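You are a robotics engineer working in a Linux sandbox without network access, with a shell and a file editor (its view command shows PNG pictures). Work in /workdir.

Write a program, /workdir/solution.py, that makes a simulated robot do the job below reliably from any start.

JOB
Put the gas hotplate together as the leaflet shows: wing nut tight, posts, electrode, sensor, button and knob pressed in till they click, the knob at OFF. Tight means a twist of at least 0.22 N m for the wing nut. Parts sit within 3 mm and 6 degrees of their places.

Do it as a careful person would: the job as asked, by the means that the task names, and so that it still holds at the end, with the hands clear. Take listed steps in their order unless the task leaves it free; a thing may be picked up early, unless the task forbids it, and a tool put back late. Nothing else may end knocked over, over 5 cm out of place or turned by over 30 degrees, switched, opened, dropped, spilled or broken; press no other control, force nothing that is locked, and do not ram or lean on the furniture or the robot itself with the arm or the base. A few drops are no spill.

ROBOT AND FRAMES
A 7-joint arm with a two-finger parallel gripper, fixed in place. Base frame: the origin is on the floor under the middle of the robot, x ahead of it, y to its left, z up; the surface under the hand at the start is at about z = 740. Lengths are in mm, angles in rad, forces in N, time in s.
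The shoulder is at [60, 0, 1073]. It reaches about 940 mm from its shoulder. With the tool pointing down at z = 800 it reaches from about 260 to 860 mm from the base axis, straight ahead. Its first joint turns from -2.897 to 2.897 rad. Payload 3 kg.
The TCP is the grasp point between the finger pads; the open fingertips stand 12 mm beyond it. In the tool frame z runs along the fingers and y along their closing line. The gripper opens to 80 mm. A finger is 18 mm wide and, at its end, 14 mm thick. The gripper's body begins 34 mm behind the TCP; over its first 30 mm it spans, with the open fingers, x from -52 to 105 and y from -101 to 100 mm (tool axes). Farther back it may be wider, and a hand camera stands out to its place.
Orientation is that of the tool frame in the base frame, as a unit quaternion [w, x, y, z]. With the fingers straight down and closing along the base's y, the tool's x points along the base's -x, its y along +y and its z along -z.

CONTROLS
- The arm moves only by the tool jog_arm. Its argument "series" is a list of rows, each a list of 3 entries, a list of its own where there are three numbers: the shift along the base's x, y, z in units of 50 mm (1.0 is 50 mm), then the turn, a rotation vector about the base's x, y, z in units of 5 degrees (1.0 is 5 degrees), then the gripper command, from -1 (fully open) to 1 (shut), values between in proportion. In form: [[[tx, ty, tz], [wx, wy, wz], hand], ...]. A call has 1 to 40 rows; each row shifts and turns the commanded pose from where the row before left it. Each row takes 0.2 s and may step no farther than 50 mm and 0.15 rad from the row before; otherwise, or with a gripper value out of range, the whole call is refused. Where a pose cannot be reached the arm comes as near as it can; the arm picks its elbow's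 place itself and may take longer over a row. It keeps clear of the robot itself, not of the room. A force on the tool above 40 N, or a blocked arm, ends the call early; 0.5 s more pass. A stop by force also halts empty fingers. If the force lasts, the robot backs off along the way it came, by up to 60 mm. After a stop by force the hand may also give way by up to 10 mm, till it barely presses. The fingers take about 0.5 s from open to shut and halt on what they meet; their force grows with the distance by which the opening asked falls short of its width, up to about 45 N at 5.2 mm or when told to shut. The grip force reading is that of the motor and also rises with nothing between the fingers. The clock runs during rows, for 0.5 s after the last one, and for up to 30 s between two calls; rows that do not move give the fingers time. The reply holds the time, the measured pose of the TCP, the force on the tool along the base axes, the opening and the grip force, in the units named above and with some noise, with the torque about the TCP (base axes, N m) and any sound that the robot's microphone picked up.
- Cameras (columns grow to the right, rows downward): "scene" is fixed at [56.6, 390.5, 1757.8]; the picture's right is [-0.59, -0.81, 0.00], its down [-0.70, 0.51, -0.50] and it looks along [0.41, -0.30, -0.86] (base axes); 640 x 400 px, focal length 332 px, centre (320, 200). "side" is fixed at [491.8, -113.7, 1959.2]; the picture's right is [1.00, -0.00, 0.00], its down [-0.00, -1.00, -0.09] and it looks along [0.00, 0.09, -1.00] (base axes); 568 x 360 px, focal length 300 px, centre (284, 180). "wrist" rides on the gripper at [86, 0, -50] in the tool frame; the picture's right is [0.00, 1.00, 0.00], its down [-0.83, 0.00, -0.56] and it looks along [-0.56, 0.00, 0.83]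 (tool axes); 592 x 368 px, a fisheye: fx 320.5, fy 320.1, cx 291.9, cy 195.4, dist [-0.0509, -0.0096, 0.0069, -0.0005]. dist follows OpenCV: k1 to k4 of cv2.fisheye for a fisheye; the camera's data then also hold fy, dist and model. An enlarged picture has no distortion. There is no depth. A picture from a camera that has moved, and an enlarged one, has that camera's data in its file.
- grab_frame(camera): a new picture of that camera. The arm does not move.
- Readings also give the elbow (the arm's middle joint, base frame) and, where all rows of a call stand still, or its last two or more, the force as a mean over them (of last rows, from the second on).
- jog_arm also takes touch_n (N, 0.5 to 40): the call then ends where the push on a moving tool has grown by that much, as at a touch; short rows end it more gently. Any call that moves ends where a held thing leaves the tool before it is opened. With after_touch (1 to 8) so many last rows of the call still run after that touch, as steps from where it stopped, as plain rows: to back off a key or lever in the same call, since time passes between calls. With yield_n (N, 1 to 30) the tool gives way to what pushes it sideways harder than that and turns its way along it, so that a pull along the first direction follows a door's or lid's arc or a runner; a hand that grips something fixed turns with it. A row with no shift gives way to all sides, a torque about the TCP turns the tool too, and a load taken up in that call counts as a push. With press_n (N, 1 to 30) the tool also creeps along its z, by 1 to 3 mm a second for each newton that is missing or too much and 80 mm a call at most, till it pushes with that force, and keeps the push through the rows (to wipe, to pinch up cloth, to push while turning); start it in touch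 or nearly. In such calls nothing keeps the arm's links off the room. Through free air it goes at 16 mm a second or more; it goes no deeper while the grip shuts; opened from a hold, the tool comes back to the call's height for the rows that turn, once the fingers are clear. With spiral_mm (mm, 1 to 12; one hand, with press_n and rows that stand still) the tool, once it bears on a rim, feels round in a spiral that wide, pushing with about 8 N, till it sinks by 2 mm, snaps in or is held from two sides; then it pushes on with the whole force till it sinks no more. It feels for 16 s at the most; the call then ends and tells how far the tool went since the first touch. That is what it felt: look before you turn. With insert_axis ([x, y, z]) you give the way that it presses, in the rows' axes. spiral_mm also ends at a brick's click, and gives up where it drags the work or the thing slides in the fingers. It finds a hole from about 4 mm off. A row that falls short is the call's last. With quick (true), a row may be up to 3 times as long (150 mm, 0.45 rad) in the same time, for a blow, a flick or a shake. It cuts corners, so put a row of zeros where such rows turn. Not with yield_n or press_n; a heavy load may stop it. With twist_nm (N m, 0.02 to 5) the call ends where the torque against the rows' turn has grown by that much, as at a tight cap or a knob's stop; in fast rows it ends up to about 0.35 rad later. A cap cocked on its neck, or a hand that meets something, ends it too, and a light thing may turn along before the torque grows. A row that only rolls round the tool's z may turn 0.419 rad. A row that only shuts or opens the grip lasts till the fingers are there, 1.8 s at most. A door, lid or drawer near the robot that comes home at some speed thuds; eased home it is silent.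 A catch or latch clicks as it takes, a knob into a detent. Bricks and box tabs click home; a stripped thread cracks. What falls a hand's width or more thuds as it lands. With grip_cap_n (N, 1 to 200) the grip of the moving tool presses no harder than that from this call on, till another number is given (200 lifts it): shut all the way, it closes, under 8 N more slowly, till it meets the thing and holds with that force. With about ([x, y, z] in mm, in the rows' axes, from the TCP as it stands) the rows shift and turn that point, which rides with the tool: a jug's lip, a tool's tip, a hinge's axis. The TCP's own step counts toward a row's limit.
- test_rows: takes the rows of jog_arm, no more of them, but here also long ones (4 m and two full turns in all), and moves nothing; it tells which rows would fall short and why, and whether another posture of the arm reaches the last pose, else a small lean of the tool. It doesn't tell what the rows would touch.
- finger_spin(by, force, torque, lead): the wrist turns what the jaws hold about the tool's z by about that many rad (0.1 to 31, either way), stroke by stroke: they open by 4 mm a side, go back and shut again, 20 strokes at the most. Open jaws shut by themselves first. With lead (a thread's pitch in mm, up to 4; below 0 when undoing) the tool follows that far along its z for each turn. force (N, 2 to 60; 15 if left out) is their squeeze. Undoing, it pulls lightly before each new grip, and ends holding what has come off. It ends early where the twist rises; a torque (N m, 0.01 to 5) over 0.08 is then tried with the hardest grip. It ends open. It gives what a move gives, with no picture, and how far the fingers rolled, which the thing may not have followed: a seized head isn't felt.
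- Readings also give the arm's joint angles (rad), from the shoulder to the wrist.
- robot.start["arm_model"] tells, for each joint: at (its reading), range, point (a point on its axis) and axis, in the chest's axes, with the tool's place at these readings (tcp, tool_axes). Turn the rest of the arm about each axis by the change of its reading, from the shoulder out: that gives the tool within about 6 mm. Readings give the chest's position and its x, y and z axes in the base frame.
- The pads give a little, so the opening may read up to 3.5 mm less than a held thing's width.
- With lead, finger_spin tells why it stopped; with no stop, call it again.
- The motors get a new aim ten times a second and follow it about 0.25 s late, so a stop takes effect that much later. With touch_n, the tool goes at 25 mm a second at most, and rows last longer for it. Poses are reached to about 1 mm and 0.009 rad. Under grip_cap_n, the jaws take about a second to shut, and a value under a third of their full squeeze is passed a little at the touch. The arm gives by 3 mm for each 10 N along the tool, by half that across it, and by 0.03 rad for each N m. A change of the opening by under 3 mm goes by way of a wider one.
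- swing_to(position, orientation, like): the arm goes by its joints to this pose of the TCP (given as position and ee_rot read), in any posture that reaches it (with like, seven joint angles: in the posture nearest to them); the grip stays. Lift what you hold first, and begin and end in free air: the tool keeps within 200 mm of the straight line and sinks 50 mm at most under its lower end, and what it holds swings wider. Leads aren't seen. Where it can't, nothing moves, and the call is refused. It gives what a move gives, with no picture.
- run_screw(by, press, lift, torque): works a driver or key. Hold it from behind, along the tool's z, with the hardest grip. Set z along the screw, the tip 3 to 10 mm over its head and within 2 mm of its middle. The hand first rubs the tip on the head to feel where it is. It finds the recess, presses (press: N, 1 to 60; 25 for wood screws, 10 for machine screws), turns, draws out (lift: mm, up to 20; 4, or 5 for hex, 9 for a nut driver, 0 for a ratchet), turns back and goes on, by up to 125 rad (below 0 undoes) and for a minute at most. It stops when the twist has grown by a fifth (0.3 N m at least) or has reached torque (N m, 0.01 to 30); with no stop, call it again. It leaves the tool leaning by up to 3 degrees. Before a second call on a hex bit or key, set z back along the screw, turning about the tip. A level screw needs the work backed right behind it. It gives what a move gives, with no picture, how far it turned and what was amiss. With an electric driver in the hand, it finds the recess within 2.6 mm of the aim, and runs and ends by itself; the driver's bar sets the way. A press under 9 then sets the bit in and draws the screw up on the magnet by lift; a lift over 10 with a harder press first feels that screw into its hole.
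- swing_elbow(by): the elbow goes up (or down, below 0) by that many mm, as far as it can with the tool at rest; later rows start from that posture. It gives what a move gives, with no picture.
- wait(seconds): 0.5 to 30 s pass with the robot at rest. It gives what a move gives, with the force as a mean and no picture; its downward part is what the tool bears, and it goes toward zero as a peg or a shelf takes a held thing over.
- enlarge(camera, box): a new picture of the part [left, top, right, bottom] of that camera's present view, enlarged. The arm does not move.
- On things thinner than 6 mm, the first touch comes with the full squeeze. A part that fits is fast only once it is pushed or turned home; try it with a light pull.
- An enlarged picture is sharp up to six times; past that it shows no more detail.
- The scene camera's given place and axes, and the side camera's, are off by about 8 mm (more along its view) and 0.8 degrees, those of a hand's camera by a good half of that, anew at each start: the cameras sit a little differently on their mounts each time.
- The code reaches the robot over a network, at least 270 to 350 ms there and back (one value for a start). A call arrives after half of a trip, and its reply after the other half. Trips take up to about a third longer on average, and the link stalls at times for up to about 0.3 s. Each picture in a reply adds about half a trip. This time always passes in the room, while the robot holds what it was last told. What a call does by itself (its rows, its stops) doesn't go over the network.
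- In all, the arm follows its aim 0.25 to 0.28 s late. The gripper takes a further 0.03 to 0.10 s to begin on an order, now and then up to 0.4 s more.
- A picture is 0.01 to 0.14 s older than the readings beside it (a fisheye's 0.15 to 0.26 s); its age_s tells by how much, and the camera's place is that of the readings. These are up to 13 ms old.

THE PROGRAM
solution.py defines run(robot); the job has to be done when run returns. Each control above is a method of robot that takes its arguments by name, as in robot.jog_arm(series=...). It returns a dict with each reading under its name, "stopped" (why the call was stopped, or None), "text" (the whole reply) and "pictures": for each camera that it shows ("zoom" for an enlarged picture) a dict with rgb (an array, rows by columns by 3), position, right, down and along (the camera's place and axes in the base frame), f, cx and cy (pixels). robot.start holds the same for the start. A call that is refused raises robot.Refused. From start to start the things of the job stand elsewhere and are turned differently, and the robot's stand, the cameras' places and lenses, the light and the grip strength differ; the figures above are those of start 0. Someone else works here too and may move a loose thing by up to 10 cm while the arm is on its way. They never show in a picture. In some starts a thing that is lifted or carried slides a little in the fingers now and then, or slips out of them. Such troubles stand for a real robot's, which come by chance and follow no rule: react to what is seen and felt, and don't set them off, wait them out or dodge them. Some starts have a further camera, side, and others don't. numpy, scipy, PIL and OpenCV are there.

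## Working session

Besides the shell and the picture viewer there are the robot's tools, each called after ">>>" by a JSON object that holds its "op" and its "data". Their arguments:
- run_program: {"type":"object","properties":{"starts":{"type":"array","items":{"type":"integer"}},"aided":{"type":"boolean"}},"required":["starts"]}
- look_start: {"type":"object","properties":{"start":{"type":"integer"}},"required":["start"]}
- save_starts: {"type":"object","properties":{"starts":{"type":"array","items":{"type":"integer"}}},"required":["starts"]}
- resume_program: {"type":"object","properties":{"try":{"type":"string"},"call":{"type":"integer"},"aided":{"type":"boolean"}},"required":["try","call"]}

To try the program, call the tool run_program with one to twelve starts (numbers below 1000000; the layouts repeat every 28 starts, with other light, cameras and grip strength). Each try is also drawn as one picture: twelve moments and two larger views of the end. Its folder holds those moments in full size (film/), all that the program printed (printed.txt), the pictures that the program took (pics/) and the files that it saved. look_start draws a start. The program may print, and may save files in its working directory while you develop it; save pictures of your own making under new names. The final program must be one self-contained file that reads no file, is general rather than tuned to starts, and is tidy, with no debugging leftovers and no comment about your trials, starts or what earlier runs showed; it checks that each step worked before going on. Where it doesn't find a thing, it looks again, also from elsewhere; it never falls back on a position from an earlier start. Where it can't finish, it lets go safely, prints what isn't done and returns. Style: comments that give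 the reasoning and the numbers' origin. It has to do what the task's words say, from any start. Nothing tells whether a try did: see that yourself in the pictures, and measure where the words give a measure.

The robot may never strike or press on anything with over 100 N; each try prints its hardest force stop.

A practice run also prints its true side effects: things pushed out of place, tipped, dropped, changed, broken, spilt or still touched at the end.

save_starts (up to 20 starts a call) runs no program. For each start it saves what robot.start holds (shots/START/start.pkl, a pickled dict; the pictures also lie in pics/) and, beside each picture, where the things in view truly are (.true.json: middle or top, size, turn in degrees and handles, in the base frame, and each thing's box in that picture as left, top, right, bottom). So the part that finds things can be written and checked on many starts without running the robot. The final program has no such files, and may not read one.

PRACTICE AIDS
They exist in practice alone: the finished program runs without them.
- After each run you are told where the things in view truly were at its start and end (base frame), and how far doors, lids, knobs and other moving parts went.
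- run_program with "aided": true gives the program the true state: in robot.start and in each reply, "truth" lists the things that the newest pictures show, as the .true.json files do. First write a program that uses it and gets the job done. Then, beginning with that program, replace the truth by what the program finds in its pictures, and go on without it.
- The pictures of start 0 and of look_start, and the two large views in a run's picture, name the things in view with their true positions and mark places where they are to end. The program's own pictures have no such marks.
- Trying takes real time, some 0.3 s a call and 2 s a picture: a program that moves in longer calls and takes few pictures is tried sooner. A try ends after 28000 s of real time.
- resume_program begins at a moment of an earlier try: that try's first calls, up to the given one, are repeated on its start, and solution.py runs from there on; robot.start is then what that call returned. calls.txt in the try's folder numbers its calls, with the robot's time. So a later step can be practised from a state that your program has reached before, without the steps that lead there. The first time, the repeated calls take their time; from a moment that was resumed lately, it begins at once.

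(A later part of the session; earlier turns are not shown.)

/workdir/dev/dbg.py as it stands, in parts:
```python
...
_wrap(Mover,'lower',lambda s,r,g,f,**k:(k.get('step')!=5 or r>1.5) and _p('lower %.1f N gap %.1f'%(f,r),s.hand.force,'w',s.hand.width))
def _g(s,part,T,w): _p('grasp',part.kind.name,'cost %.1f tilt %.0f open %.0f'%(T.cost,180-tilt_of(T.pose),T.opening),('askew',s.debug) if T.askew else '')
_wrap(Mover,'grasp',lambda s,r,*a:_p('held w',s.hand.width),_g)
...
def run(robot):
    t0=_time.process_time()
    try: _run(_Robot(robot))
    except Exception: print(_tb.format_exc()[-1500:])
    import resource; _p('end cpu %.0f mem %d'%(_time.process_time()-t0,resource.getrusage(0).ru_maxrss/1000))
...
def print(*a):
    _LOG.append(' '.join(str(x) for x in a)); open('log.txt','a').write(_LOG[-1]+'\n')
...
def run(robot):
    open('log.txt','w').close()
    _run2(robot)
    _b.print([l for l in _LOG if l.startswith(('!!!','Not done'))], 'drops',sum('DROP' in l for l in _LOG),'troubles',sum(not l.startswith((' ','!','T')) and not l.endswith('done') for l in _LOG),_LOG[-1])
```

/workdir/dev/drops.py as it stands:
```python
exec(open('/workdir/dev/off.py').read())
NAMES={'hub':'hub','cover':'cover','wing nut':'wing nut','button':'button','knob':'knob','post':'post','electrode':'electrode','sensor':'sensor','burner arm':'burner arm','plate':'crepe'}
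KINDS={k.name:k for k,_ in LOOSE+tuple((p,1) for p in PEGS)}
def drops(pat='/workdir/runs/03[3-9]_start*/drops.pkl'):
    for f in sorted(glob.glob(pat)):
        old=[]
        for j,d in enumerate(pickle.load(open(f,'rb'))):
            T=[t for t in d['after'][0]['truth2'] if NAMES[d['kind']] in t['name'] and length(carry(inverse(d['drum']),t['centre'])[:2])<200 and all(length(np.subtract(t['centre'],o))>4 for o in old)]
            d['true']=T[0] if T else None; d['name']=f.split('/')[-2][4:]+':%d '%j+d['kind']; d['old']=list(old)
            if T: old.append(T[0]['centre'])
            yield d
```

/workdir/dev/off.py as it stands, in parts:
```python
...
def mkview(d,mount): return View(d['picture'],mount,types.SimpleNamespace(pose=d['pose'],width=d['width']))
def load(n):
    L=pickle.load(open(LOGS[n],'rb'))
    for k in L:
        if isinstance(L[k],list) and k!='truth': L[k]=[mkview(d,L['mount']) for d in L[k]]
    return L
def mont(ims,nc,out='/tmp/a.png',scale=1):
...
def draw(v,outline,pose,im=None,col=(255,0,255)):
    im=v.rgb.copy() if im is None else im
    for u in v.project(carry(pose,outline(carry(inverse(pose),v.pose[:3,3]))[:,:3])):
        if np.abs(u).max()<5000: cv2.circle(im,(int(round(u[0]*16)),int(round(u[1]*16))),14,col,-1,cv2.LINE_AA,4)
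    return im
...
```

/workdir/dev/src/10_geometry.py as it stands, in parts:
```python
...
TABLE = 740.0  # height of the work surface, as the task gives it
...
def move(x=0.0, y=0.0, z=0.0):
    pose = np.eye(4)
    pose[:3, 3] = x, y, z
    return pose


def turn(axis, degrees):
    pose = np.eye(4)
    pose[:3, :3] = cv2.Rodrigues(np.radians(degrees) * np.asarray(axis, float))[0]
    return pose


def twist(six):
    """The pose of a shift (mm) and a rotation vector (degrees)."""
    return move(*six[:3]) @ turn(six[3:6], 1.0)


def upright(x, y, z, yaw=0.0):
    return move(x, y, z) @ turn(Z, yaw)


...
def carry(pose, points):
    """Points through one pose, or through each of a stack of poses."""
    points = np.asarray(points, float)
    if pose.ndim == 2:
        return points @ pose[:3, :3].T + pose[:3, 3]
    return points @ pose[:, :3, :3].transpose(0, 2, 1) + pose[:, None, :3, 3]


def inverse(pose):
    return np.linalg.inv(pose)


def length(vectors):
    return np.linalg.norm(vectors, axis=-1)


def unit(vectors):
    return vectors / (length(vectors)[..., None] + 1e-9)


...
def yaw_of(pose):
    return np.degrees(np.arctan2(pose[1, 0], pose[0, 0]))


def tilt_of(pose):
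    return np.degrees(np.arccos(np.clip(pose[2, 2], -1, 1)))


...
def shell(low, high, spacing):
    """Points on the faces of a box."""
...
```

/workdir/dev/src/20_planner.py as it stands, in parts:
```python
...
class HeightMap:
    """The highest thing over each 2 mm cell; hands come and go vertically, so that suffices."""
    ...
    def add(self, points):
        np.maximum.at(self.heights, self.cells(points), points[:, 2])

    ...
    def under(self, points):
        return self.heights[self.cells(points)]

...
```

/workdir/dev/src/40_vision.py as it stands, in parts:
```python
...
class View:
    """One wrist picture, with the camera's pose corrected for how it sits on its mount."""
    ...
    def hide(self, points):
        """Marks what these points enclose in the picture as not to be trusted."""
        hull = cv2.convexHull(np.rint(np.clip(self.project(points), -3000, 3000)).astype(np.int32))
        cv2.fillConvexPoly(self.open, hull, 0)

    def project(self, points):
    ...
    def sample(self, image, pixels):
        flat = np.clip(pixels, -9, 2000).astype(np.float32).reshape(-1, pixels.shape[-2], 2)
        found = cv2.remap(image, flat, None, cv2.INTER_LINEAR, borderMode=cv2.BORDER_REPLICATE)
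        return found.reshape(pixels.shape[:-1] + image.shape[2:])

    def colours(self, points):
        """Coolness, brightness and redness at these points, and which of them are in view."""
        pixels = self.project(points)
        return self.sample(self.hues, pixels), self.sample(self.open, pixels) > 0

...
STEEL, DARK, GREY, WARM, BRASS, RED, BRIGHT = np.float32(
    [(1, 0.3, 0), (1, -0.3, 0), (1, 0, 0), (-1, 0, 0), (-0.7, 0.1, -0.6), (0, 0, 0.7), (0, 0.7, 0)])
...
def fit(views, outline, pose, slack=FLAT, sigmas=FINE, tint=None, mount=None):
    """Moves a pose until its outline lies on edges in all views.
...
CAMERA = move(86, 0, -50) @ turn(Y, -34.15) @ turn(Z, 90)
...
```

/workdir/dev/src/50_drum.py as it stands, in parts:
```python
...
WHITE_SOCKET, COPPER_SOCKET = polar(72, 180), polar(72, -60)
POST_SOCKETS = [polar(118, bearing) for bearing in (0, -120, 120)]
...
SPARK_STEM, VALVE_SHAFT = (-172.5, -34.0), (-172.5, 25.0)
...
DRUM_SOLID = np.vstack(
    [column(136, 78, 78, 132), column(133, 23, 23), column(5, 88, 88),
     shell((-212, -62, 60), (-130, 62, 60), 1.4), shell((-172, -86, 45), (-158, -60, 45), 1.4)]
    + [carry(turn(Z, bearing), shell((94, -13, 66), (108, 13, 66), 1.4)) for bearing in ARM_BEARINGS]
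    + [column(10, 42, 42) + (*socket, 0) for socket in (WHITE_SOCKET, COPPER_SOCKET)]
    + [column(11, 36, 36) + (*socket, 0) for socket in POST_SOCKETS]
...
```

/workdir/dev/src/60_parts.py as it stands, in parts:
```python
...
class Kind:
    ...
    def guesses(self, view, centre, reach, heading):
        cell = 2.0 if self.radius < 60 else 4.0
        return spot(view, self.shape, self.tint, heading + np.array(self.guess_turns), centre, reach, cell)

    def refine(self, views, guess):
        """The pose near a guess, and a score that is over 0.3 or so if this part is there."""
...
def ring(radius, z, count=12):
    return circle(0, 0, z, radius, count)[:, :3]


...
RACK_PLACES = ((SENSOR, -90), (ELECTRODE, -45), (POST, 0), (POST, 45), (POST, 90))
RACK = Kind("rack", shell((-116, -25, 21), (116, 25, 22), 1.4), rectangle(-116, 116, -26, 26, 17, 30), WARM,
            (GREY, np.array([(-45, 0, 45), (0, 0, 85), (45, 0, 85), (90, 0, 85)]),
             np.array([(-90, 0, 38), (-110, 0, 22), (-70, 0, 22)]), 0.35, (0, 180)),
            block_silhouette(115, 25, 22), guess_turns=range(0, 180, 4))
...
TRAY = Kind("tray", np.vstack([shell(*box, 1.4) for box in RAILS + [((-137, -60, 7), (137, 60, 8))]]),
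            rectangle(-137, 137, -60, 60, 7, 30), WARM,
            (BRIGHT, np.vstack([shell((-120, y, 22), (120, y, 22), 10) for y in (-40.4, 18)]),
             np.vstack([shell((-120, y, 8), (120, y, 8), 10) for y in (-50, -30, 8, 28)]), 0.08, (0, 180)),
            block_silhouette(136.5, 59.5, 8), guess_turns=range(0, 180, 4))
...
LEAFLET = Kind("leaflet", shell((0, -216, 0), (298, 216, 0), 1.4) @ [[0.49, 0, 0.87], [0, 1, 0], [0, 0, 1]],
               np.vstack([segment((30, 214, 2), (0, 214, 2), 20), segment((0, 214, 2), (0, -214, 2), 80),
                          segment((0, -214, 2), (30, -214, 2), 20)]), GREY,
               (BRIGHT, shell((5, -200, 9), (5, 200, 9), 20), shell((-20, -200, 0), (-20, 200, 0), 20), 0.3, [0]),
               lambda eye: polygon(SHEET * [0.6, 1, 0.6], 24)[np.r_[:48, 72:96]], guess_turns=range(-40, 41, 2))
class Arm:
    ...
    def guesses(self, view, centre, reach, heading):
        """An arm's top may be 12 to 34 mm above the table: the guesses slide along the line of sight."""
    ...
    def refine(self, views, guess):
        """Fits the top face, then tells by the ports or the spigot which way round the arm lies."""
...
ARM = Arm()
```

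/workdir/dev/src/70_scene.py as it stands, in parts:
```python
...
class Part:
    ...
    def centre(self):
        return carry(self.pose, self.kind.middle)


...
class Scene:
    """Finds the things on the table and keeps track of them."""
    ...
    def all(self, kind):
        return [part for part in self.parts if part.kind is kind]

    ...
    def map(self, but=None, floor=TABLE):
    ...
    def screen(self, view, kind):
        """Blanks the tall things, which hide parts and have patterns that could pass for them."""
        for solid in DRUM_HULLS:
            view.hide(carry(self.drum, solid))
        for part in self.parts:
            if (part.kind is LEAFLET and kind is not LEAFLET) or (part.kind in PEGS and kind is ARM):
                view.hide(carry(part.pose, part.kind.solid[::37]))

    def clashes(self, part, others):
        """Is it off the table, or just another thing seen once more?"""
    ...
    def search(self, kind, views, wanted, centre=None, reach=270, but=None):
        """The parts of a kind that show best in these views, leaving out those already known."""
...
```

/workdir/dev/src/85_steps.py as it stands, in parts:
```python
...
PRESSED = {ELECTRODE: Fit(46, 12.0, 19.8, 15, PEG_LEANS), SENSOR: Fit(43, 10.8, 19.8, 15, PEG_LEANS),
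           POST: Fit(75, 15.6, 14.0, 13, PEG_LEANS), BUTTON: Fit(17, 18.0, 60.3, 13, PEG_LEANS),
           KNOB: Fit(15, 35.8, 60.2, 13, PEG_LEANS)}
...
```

View /tmp/a.png

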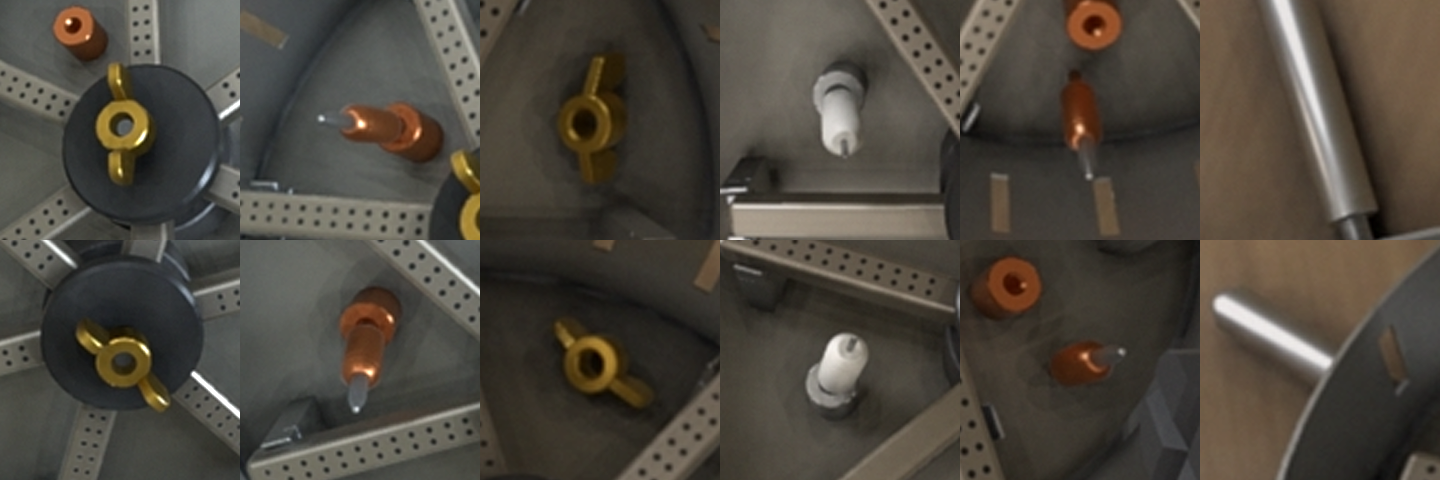

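```bash
cd /workdir; cat > dev/hunt.py <<'E'
exec(open('/workdir/dev/drops.py').read())
def lathe(*profile): return np.vstack([ring(r,z,20) for r,z in profile])
def block(lo,hi): return shell(lo,hi,1000)
PIECES={'post':[lathe((4,10),(4,22)),lathe((7.8,22),(7.8,79),(5,86))],
 'electrode':[lathe((3,8),(3,22)),lathe((6.3,22),(6.3,51),(3.5,54)),lathe((1.2,54),(1.2,63))],
 'sensor':[lathe((2.3,8),(2.3,22)),lathe((5.7,22),(5.7,44),(3,47)),lathe((3,47),(3,58),(1,64))],
 'button':[lathe((9,0),(9,15.5))],'knob':[lathe((18,0),(18,6)),lathe((16,6),(16,19),(15,21.5))],
 'wing nut':[lathe((9,0),(9,10)),block((8,-2,4),(19.5,2,18)),block((-19.5,-2,4),(-8,2,18))],
 'hub':[lathe((29.3,0),(29.3,27.5))],'cover':[lathe((28.8,0),(28.8,10.5))],'burner arm':[block((-48.5,-6.5,-5.5),(48.5,6.5,5.5))]}
CORE={'post':[(0,0,z) for z in np.linspace(26,82,10)],'electrode':[(0,0,z) for z in np.linspace(25,51,8)],'sensor':[(0,0,z) for z in np.linspace(24,44,8)],
 'button':ring(4,8,6),'knob':ring(9,10,8),'wing nut':[(x,0,z) for x,z in((-16,13),(-12,9),(-6,5),(6,5),(12,9),(16,13))]+[(0,6,5),(0,-6,5)],'hub':ring(17,14,10),'cover':ring(17,6,10),'burner arm':[(x,0,0) for x in np.linspace(-44,44,12)]}
THICK={'post':7.8,'electrode':6.3,'sensor':5.7,'button':9,'knob':17,'wing nut':5,'hub':25,'cover':25,'burner arm':7}
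TINT={'post':STEEL,'electrode':np.float32((.5,.7,0)),'sensor':RED,'button':RED,'knob':DARK,'wing nut':BRASS,'hub':DARK,'cover':DARK,'burner arm':STEEL}
def contour(pieces,eye):
    ahead=unit(pieces[0].mean(0)-eye); right=unit(np.cross(ahead,(0.3,0.5,0.81))); axes=np.array([right,np.cross(right,ahead)]).T
    def flat(p): return np.float32(1000*((p-eye)@axes)/((p-eye)@ahead)[:,None])
    hulls=[piece[cv2.convexHull(flat(piece),returnPoints=False)[:,0]] for piece in pieces]
    rows=[]
    for k,hull in enumerate(hulls):
        loop=np.vstack([hull,hull[:1]]); run=np.r_[0,np.cumsum(length(np.diff(flat(loop),axis=0)))]
        at=np.arange(2,run[-1],2500/length(hull[0]-eye)); i=np.searchsorted(run,at)-1
        pts=loop[i]+((at-run[i])/(run[i+1]-run[i]))[:,None]*(loop[i+1]-loop[i])
        keep=np.ones(len(pts),bool)
        for j,o in enumerate(hulls):
            if j!=k: keep&=np.array([cv2.pointPolygonTest(flat(o),tuple(map(float,u)),True)<-1.5 for u in flat(pts)])
        rows.append(np.hstack([pts,unit(loop[i+1]-loop[i])])[keep])
    return np.vstack(rows)
def hunt(name,views,world,centre,reach):
    core=np.array(CORE[name],float); mid=core.mean(0); core=core-mid; maps=[]
    for v in views:
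        s=THICK[name]*v.lens['f']/length(centre-v.pose[:3,3]); sh=v.hues@TINT[name]; op=v.open.astype(np.float32)
        b=lambda sg: cv2.GaussianBlur(sh*op,(0,0),sg)/(cv2.GaussianBlur(op,(0,0),sg)+1e-3)
        m=(b(0.4*s)-b(1.6*s))*op; maps.append(np.tanh(m/.25))
    def score(c,R):
        P=c[:,None]+core@R.transpose(0,2,1)
        val=np.array([np.concatenate([v.sample(m,v.project(q)) for q in np.array_split(P,len(P)//30000+1)]) for v,m in zip(views,maps)])
        return (val.mean(0)+val.min(0)).mean(1)/2-(P[...,2]<world.under(P)+2).mean(1)*.5
    N=200000
    c=centre+np.random.uniform(-reach,reach,(N,3)); c[:,2]=TABLE+np.random.uniform(4,105,N)
    val=np.array([v.sample(m,v.project(c.reshape(100,-1,3))).ravel() for v,m in zip(views,maps)]); val=val.mean(0)+val.min(0)-(c[:,2]<world.under(c))
    c=np.repeat(c[np.argsort(-val)[:1500]],40,0); R=Rotation.random(len(c)).as_matrix()
    s=score(c,R); k=np.argsort(-s)[:400]; c,R,s=c[k],R[k],s[k]
    for sp in np.geomspace(1,.15,25):
        c2=c+np.random.normal(0,5*sp,(6,*c.shape)); R2=Rotation.from_rotvec(np.random.normal(0,.25*sp,(6*len(c),3))).as_matrix().reshape(6,-1,3,3)@R
        s2=score(c2.reshape(-1,3),R2.reshape(-1,3,3)).reshape(6,-1); j=s2.argmax(0); i=np.arange(len(c)); w=s2[j,i]>s
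        c[w],R[w],s[w]=c2[j,i][w],R2[j,i][w],s2[j,i][w]
    picks=[]
    for k in np.argsort(-s):
        if all(length(c[k]-c[j])>12 for j in picks): picks.append(k)
    found=[]; pieces=[p-mid for p in PIECES[name]]
    for k in picks[:4]:
        G=move(*c[k]); G[:3,:3]=R[k]
        tries=[G,G@turn(X,180)]+([G@turn(X,90),G@turn(X,-90)] if name in('wing nut','burner arm') else [])
        if name in('button','knob','hub','cover'): tries=[move(*c[k])@t for t in [np.eye(4),turn(X,180)]+[turn(Z,a)@turn(X,90) for a in range(0,360,45)]]
        for g in tries:
            pose,sup=fit(views,partial(contour,pieces),g,(6,6,6,15,15,15),(5,3.5,2.5,1.5,1,.7),TINT[name])
            sc=score(pose[None,:3,3],pose[None,:3,:3])[0]
            found.append((sup*np.clip(sc/.3,0,1),sup,sc,pose@move(*-mid)))
    return sorted(found,key=lambda f:-f[0])
if __name__=='__main__':
    ims=[]
    for d in drops():
        name=d['kind']; views=[mkview(a,d['mount']) for a in d['after']]; W=HeightMap(); W.add(carry(d['drum'],DRUM_SOLID))
        for k,p,f in d['parts']:
            W.add(carry(p,KINDS[k].solid))
            if k in('burner arm','post','electrode','sensor') and name!='cover':
                for v in views: v.hide(carry(p,KINDS[k].solid[::7]))
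        for o in d['old']:
            for v in views: v.hide(np.array(o)+shell((-10,-10,-25),(10,10,25),100))
        t=time.time(); hint=carry(d['at'],KINDS[name].middle); F=hunt(name,views,W,hint,110); f=F[0]; P=np.vstack(PIECES[name]); c=carry(f[3],(P.min(0)+P.max(0))/2)
        other=[g[0] for g in F if length(carry(g[3],P.mean(0))-carry(f[3],P.mean(0)))>10]; flip=[g[0] for g in F if g[3][:3,2]@f[3][:3,2]<.5]
        print(d['name'][5:],'%.2f %.2f %.2f next %.2f flip %.2f'%(*f[:3],max(other+[0]),max(flip+[0])),'tilt %.0f'%tilt_of(f[3]),(d['true']['tilt'],np.array(d['true']['centre'])-c) if d['true'] else carry(inverse(d['drum']),c),'%.0fs'%(time.time()-t))
        v=views[1]; im=draw(v,partial(contour,PIECES[name]),f[3]); u=np.clip(v.project(c).astype(int),100,np.array(im.shape[1::-1])-100); ims.append(im[u[1]-100:u[1]+100,u[0]-100:u[0]+100])
    mont(ims,8)
E
python3 dev/hunt.py | sed 's/array//'
```

```text
13:0 wing nut 0.44 0.44 0.32 next 0.04 flip 0.43 tilt 75 (0, ([-39.3,  61.3,  51.9])) 2s
13:1 electrode 0.62 0.62 0.82 next 0.34 flip 0.61 tilt 4 (10, ([0.2, 1.5, 4.7])) 2s
13:2 sensor 0.39 0.41 0.28 next 0.00 flip 0.25 tilt 174 (0, ([ 1.2,  2.1, 22.3])) 1s
13:3 post 0.35 0.35 0.50 next 0.32 flip 0.32 tilt 33 (0, ([-15.9,  -0.9,  -7. ])) 1s
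13:4 post 0.39 0.39 0.43 next 0.32 flip 0.34 tilt 7 (0, ([-1.5, -0.1, -4.4])) 2s
13:5 post 0.28 0.28 0.38 next 0.25 flip 0.25 tilt 140 (90, ([ 75.7,  11.5, -47.6])) 1s
13:6 button 0.89 0.89 0.47 next 0.00 flip 0.88 tilt 17 [-170.8  -33.9   68.8] 1s
13:7 knob 0.72 0.72 0.75 next 0.69 flip 0.69 tilt 4 [-172.9   25.7   71.9] 3s
2:0 wing nut 0.66 0.71 0.28 next 0.44 flip 0.44 tilt 12 (0, ([ 0. , -1.1, -0.7])) 2s
2:1 electrode 0.59 0.59 0.73 next 0.32 flip 0.58 tilt 174 (0, ([1.7, 0.1, 4.6])) 1s
2:2 sensor 0.36 0.36 0.55 next 0.00 flip 0.31 tilt 170 (11, ([ 4.9, -2.6, 13.2])) 1s
2:3 post 0.33 0.33 0.31 next 0.33 flip 0.33 tilt 28 (90, ([46.4, 28.8,  8.3])) 1s
2:4 post 0.25 0.25 0.57 next 0.23 flip 0.23 tilt 140 (0, ([ 32.7, -85.3, -22.9])) 2s
2:5 post 0.37 0.37 0.46 next 0.37 flip 0.37 tilt 64 (61, ([-3.2,  5.5,  2. ])) 1s
2:6 button 0.71 0.71 0.89 next 0.00 flip 0.71 tilt 155 [-124.   -87.5   12.1] 1s
2:7 knob 0.81 0.81 0.80 next 0.00 flip 0.70 tilt 4 [-153.4   46.8   70.8] 2s
7:0 wing nut 0.67 0.67 0.66 next 0.40 flip 0.64 tilt 117 (129, ([3.7, 1. , 0.8])) 1s
7:1 electrode 0.70 0.70 0.92 next 0.34 flip 0.63 tilt 8 (10, ([-1.3,  1.4,  4.1])) 1s
7:2 sensor 0.68 0.68 0.72 next 0.66 flip 0.66 tilt 176 (0, ([-1.5, -0.2,  5.6])) 1s
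7:3 post 0.31 0.31 0.48 next 0.29 flip 0.29 tilt 174 (90, ([ 17.3,  73.2, -48. ])) 1s
7:4 post 0.35 0.35 0.41 next 0.34 flip 0.34 tilt 156 (99, ([ -3.1,  11. , -18.8])) 1s
7:5 post 0.31 0.31 0.37 next 0.31 flip 0.31 tilt 57 (90, ([12.6, -3.4,  1.9])) 1s
7:6 knob 0.73 0.73 0.76 next 0.00 flip 0.71 tilt 1 [-160.4   -2.5   70.7] 2s
```

View /tmp/a.png

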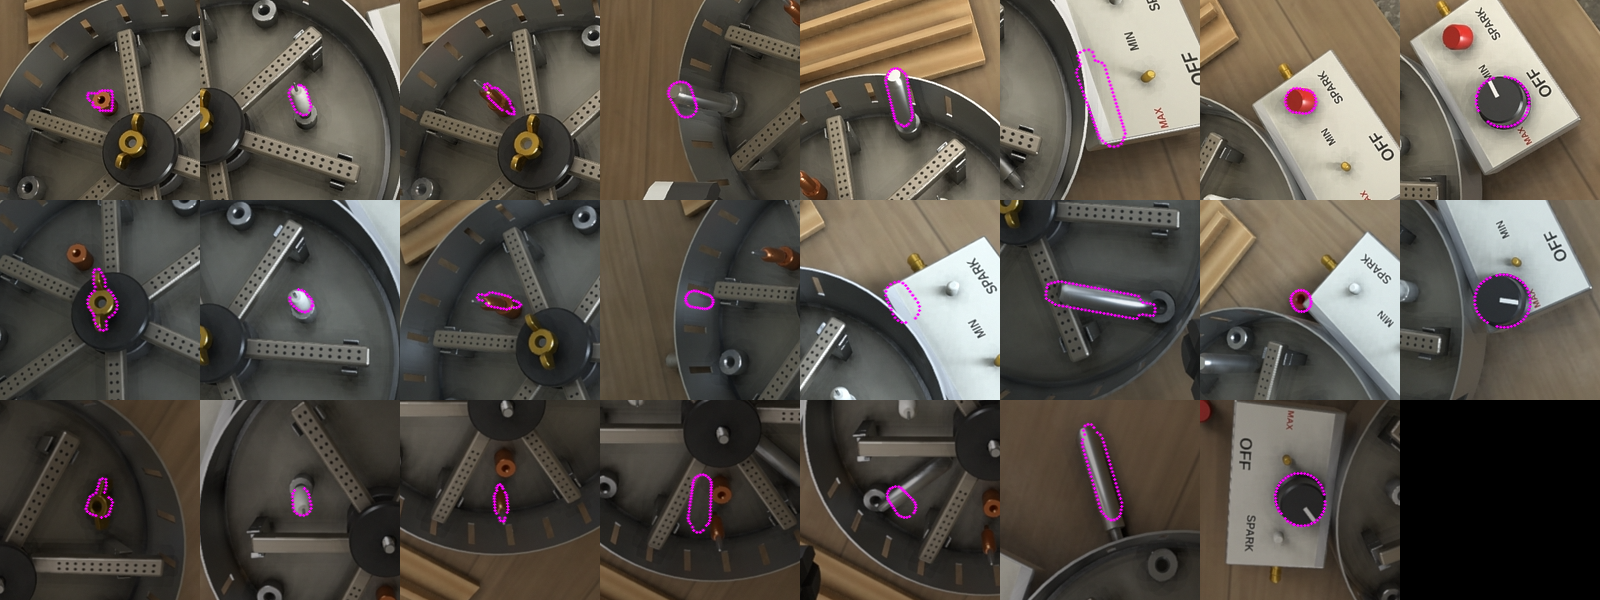

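```bash
cd /workdir; python3 - <<'E'
s=open('dev/hunt.py').read()
i=s.index('def hunt('); j=s.index("if __name__")
new='''RESTS={'post':(0,90),'electrode':(0,90),'sensor':(0,90),'button':(0,90,180),'knob':(0,95,180),'wing nut':(0,90,129),'hub':(0,180),'cover':(0,180),'burner arm':(0,90)}
def hunt(name,views,world,centre,reach,holes=()):
    core=np.array(CORE[name],float); mid=core.mean(0); core=core-mid; maps=[]; spin=90*(name=='wing nut')
    skin=KINDS[name].solid; skin=np.vstack([np.vstack(PIECES[name])[::3],skin[np.random.choice(len(skin),0)]]+[np.linspace(p[k],p[len(p)//2+k if len(p)>8 else 7-k],7)[1:-1] for p in PIECES[name] for k in ((0,10) if len(p)>8 else (0,1,2,3))])-mid
    for v in views:
        s=THICK[name]*v.lens['f']/length(centre-v.pose[:3,3]); sh=v.hues@TINT[name]; op=v.open.astype(np.float32)
        b=lambda sg: cv2.GaussianBlur(sh*op,(0,0),sg)/(cv2.GaussianBlur(op,(0,0),sg)+1e-3)
        m=(b(0.4*s)-b(1.6*s))*op; maps.append(np.tanh(m/.25))
    def like(P):
        val=np.array([np.concatenate([v.sample(m,v.project(q)) for q in np.array_split(P,len(P)//30000+1)]) for v,m in zip(views,maps)])
        return (val.mean(0)+val.min(0)).mean(1)/2
    def build(h):
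        P=np.tile(np.eye(4),(len(h),1,1)); P[:,:3,:3]=Rotation.from_euler('ZYZ',np.c_[h[:,2:4],np.full(len(h),spin)],True).as_matrix(); P[:,:2,3]=h[:,:2]
        q=carry(P,skin); P[:,2,3]=(world.under(q)-q[...,2]).max(1); return P
    rests=np.array(RESTS[name])
    def score(h):
        P=build(h); return like(carry(P,core))*np.where(np.isin(h[:,3],rests),1,.8)
    N=200000
    c=centre+np.random.uniform(-reach,reach,(N,3)); c[:,2]=TABLE+np.random.uniform(4,105,N)
    val=like(c[:,None])-(c[:,2]<world.under(c))
    c=np.repeat(c[np.argsort(-val)[:3000]],12,0); n=len(c)
    h=np.c_[c[:,:2],np.random.uniform(0,360,n),np.where(np.random.rand(n)<.6,np.random.choice(rests,n),np.random.uniform(0,180,n))]
    s=score(h); k=np.argsort(-s)[:400]; h,s=h[k],s[k]
    for sp in np.geomspace(1,.15,20):
        noise=np.random.normal(0,sp,(6,*h.shape))*(5,5,15,10); noise[:,np.isin(h[:,3],rests),3]=0
        h2=h+noise; s2=score(h2.reshape(-1,4)).reshape(6,-1); j=s2.argmax(0); i=np.arange(len(h)); w=s2[j,i]>s
        h[w],s[w]=h2[j,i][w],s2[j,i][w]
    picks=[]; P=build(h)
    for k in np.argsort(-s):
        if all(length(P[k,:3,3]-P[j,:3,3])>12 or P[k,:3,2]@P[j,:3,2]<.8 for j in picks): picks.append(k)
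    found=[]; pieces=[p-mid for p in PIECES[name]]
    G=[(P[k],h[k,3] in rests) for k in picks[:10]]+[(build(np.array([[*h[k,:2],h[k,2]+180,180-h[k,3]]]))[0],180-h[k,3] in rests) for k in picks[:3]]+[(g@move(*mid),None) for g in holes]
    for g,rest in G:
        F=move(*g[:3,3]); body=[carry(inverse(F)@g,p) for p in pieces]
        slack=(6,6,.5,.5,.5,15) if rest else (2,2,3,6,6,15) if rest is None else (6,6,3,6,6,15)
        pose,sup=fit(views,partial(contour,body),F,slack,(5,3.5,2.5,1.5,1,.7),TINT[name]); pose=pose@inverse(F)@g
        sc=like(carry(pose,core)[None])[0]
        found.append((sup*np.clip(sc/.3,0,1)*(.85 if rest is False else 1),sup,sc,pose@move(*-mid)))
    return sorted(found,key=lambda f:-f[0])
'''
s=s[:i]+new+s[j:]
s=s.replace("F=hunt(name,views,W,hint,110)","seat=d['at'].copy(); so=min([WHITE_SOCKET,COPPER_SOCKET,*POST_SOCKETS,SPARK_STEM,VALVE_SHAFT] if name!='wing nut' else [(0,0)],key=lambda p:length(carry(d['drum'],(*p,0))[:2]-hint[:2])); up=PRESSED[KINDS[name]].raised if name!='wing nut' else 79; holes=[d['drum']@move(*so,up+z)@turn(Z,y) for z in (2,7) for y in (range(0,180,30) if name=='wing nut' else [0])]; F=hunt(name,views,W,hint,110,holes)")
open('dev/hunt.py','w').write(s)
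E
python3 dev/hunt.py | sed 's/array//'
```

```text
13:0 wing nut 0.47 0.73 0.19 next 0.26 flip 0.37 tilt 5 (0, ([-0.6, -0.3, -0.6])) 5s
13:1 electrode 0.62 0.62 0.83 next 0.35 flip 0.51 tilt 4 (10, ([0.3, 1.5, 4.4])) 2s
13:2 sensor 0.35 0.35 0.58 next 0.33 flip 0.33 tilt 15 (0, ([ 0.9, -0.2,  1.2])) 4s
13:3 post 0.40 0.40 0.32 next 0.25 flip 0.25 tilt 1 (0, ([ 0.5, -0.5,  0.3])) 3s
13:4 post 0.51 0.51 0.43 next 0.42 flip 0.42 tilt 3 (0, ([ 0. , -2.1, -1.1])) 2s
13:5 post 0.26 0.26 0.40 next 0.23 flip 0.23 tilt 89 (90, ([-58.9, -80.2, -48.6])) 3s
13:6 button 0.89 0.89 0.97 next 0.33 flip 0.62 tilt 16 [-170.8  -33.9   68.9] 2s
13:7 knob 0.73 0.73 0.75 next 0.24 flip 0.44 tilt 0 [-172.9   25.8   71.6] 3s
2:0 wing nut 0.74 0.74 0.41 next 0.18 flip 0.57 tilt 2 (0, ([-1.1, -1.5,  0.6])) 5s
2:1 electrode 0.60 0.60 0.86 next 0.29 flip 0.49 tilt 6 (0, ([1.9, 0.6, 5.5])) 3s
2:2 sensor 0.37 0.43 0.59 next 0.21 flip 0.35 tilt 173 (11, ([ 0.1, -0.9,  7.7])) 4s
2:3 post 0.28 0.33 0.47 next 0.28 flip 0.28 tilt 28 (90, ([ 70.6,   8.8, -33.3])) 3s
2:4 post 0.24 0.28 0.50 next 0.23 flip 0.23 tilt 51 (0, ([ 29.2, -89.4, -20.6])) 3s
2:5 post 0.33 0.38 0.51 next 0.32 flip 0.32 tilt 119 (61, ([-4.1,  8. ,  2.7])) 3s
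2:6 button 0.61 0.61 0.87 next 0.00 flip 0.60 tilt 0 [-123.6  -88.2    8.5] 2s
2:7 knob 0.81 0.81 0.80 next 0.00 flip 0.59 tilt 1 [-153.5   46.7   71. ] 3s
7:0 wing nut 0.70 0.70 0.84 next 0.00 flip 0.60 tilt 129 (129, ([0.2, 0.6, 1. ])) 4s
7:1 electrode 0.69 0.69 0.92 next 0.43 flip 0.55 tilt 7 (10, ([-1.3,  1.4,  3.9])) 3s
7:2 sensor 0.63 0.63 0.68 next 0.56 flip 0.56 tilt 1 (0, ([-1.3, -0.1, -0.8])) 2s
7:3 post 0.69 0.69 0.32 next 0.60 flip 0.60 tilt 90 (90, ([ 0.1, -0.4,  0.2])) 3s
7:4 post 0.38 0.38 0.31 next 0.32 flip 0.32 tilt 90 (99, ([-1. ,  3.1, -7.2])) 3s
7:5 post 0.31 0.31 0.50 next 0.31 flip 0.31 tilt 90 (90, ([ 2.2, -3. , -0.2])) 3s
7:6 knob 0.73 0.73 0.76 next 0.00 flip 0.44 tilt 0 [-160.5   -2.5   70.7] 3s
```

View /tmp/a.png

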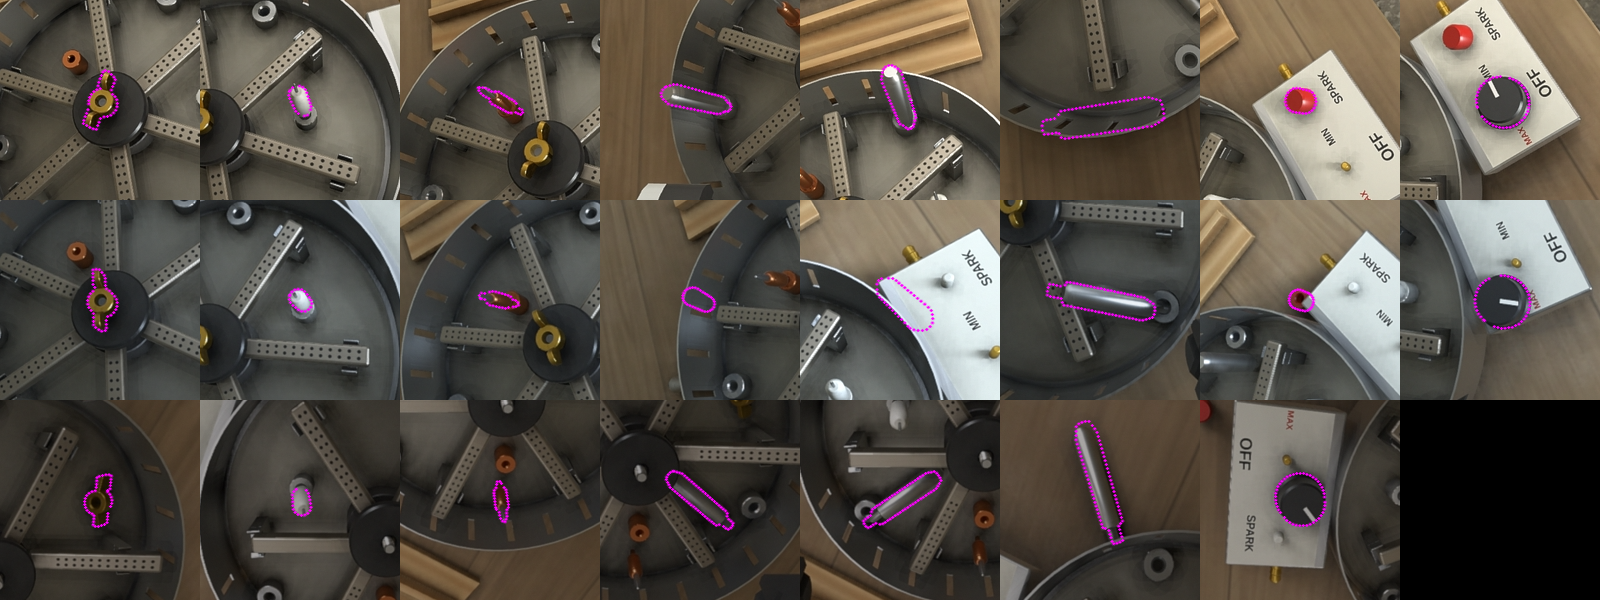

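```bash
cd /workdir; cat > dev/replay.py <<'E'
exec(open('/workdir/dev/off.py').read())
import re,json
def pic(f):
    p=json.load(open(f[:-4]+'.json')); p['rgb']=np.array(Image.open(f).convert('RGB')); return p
class Run:
    def __init__(s,d):
        s.d=d; s.log=open(d+'/log.txt').read().split('\n')
        calls=[l.split() for l in open(d+'/calls.txt') if l[0].isdigit()]
        F=sorted((f for f in glob.glob(d+'/pics/*.png') if '/000_' not in f),key=lambda f:int(f.split('/')[-1].split('_')[0])); n=[int(c[0]) for c in calls if c[3] in('grab_frame','enlarge')]
        assert len(F)==len(n); s.files=dict(zip(n,F))
        m=[l for l in s.log if 'mount' in l][0]; a=[float(x) for x in re.findall(r'-?\d+\.\d*',m.split('] ',1)[1])]
        s.drum=upright(*a[:4]); s.mount=twist(a[4:10]); s.table=s.drum@move(*a[10:12])
    def view(s,k,width=80,tool=None):
        p=pic(s.files[k]); v=View(p,s.mount,types.SimpleNamespace(pose=np.eye(4),width=width))
        if 'dist' in p: tool=v.nominal@inverse(CAMERA)
        return View(p,s.mount,types.SimpleNamespace(pose=move(z=5000) if tool is None else tool,width=width))
    def views(s,a,b,**k): return [s.view(n,**k) for n in s.files if a<=n<=b]
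E
cat > /tmp/t.py <<'E'
exec(open('/workdir/dev/replay.py').read())
R=Run('runs/033_start2'); S=Scene(None,None); S.drum,S.table=R.drum,R.table
true=carry(R.drum,(101,-261,28)); ims=[]
for a,b in((18,36),(331,350),(351,370),(371,390)):
    V=R.views(a,b,width=39 if a>100 else 80); S.parts=[]
    for k in (LEAFLET,RACK,TRAY): S.parts+=S.search(k,V,1)
    for r in S.all(RACK): S.parts+=[Part(p,r.pose@move(x)) for p,x in RACK_PLACES]
    G=[]
    for v in V: S.screen(v,ARM); G+=ARM.guesses(v,v.pose[:3,3],270,yaw_of(S.drum))
    G=[(s,Part(ARM,g)) for s,g in sorted(G,key=lambda g:-g[0])]; G=[g for g in G if not S.clashes(g[1],S.parts)]
    out=[]
    for i,(s,p) in enumerate(G):
        if length(p.centre-true)<25:
            seeing=sorted([v for v in V if v.colours(p.centre[None])[1][0]],key=lambda v:length(v.pose[:2,3]-p.centre[:2]))
            q,sc=ARM.refine(seeing[:3],p.pose); out.append((i,round(float(s),2),round(float(sc),2),S.clashes(Part(ARM,q),S.parts)))
    print([p.kind.name for p in S.parts][:3],len(G),out)
    if a==331:
        for v in sorted(V,key=lambda v:length(v.pose[:2,3]-true[:2]))[:3]: ims.append(v.rgb*(.6+.4*v.open[...,None]))
mont(ims[:2],2)
E
python3 /tmp/t.py
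```

```text
['leaflet', 'rack', 'tray'] 420 [(14, 0.87, 0.25, False), (15, 0.87, 0.25, False), (16, 0.87, 0.25, False), (17, 0.87, 0.25, False), (24, 0.79, 0.25, False), (25, 0.79, 0.25, False), (35, 0.65, 0.25, False), (226, 0.38, 0.25, False), (228, 0.38, 0.25, False)]
['leaflet', 'rack', 'tray'] 275 [(0, 0.87, 0.25, False), (1, 0.87, 0.25, False), (2, 0.86, 0.25, False), (3, 0.86, 0.25, False), (4, 0.72, 0.25, False), (5, 0.72, 0.25, False), (20, 0.6, 0.27, True), (23, 0.6, 0.25, False), (24, 0.6, 0.25, False)]
['leaflet', 'rack', 'tray'] 239 [(0, 0.88, 0.28, False), (1, 0.88, 0.28, False), (2, 0.88, 0.29, False), (3, 0.88, 0.28, False), (9, 0.61, 0.29, False), (10, 0.61, 0.28, False), (19, 0.57, 0.12, True)]
['leaflet', 'rack', 'tray'] 246 [(0, 0.88, 0.31, False), (1, 0.88, 0.31, False), (2, 0.87, 0.31, False), (3, 0.87, 0.31, False), (4, 0.73, 0.31, False), (5, 0.73, 0.31, False)]
```

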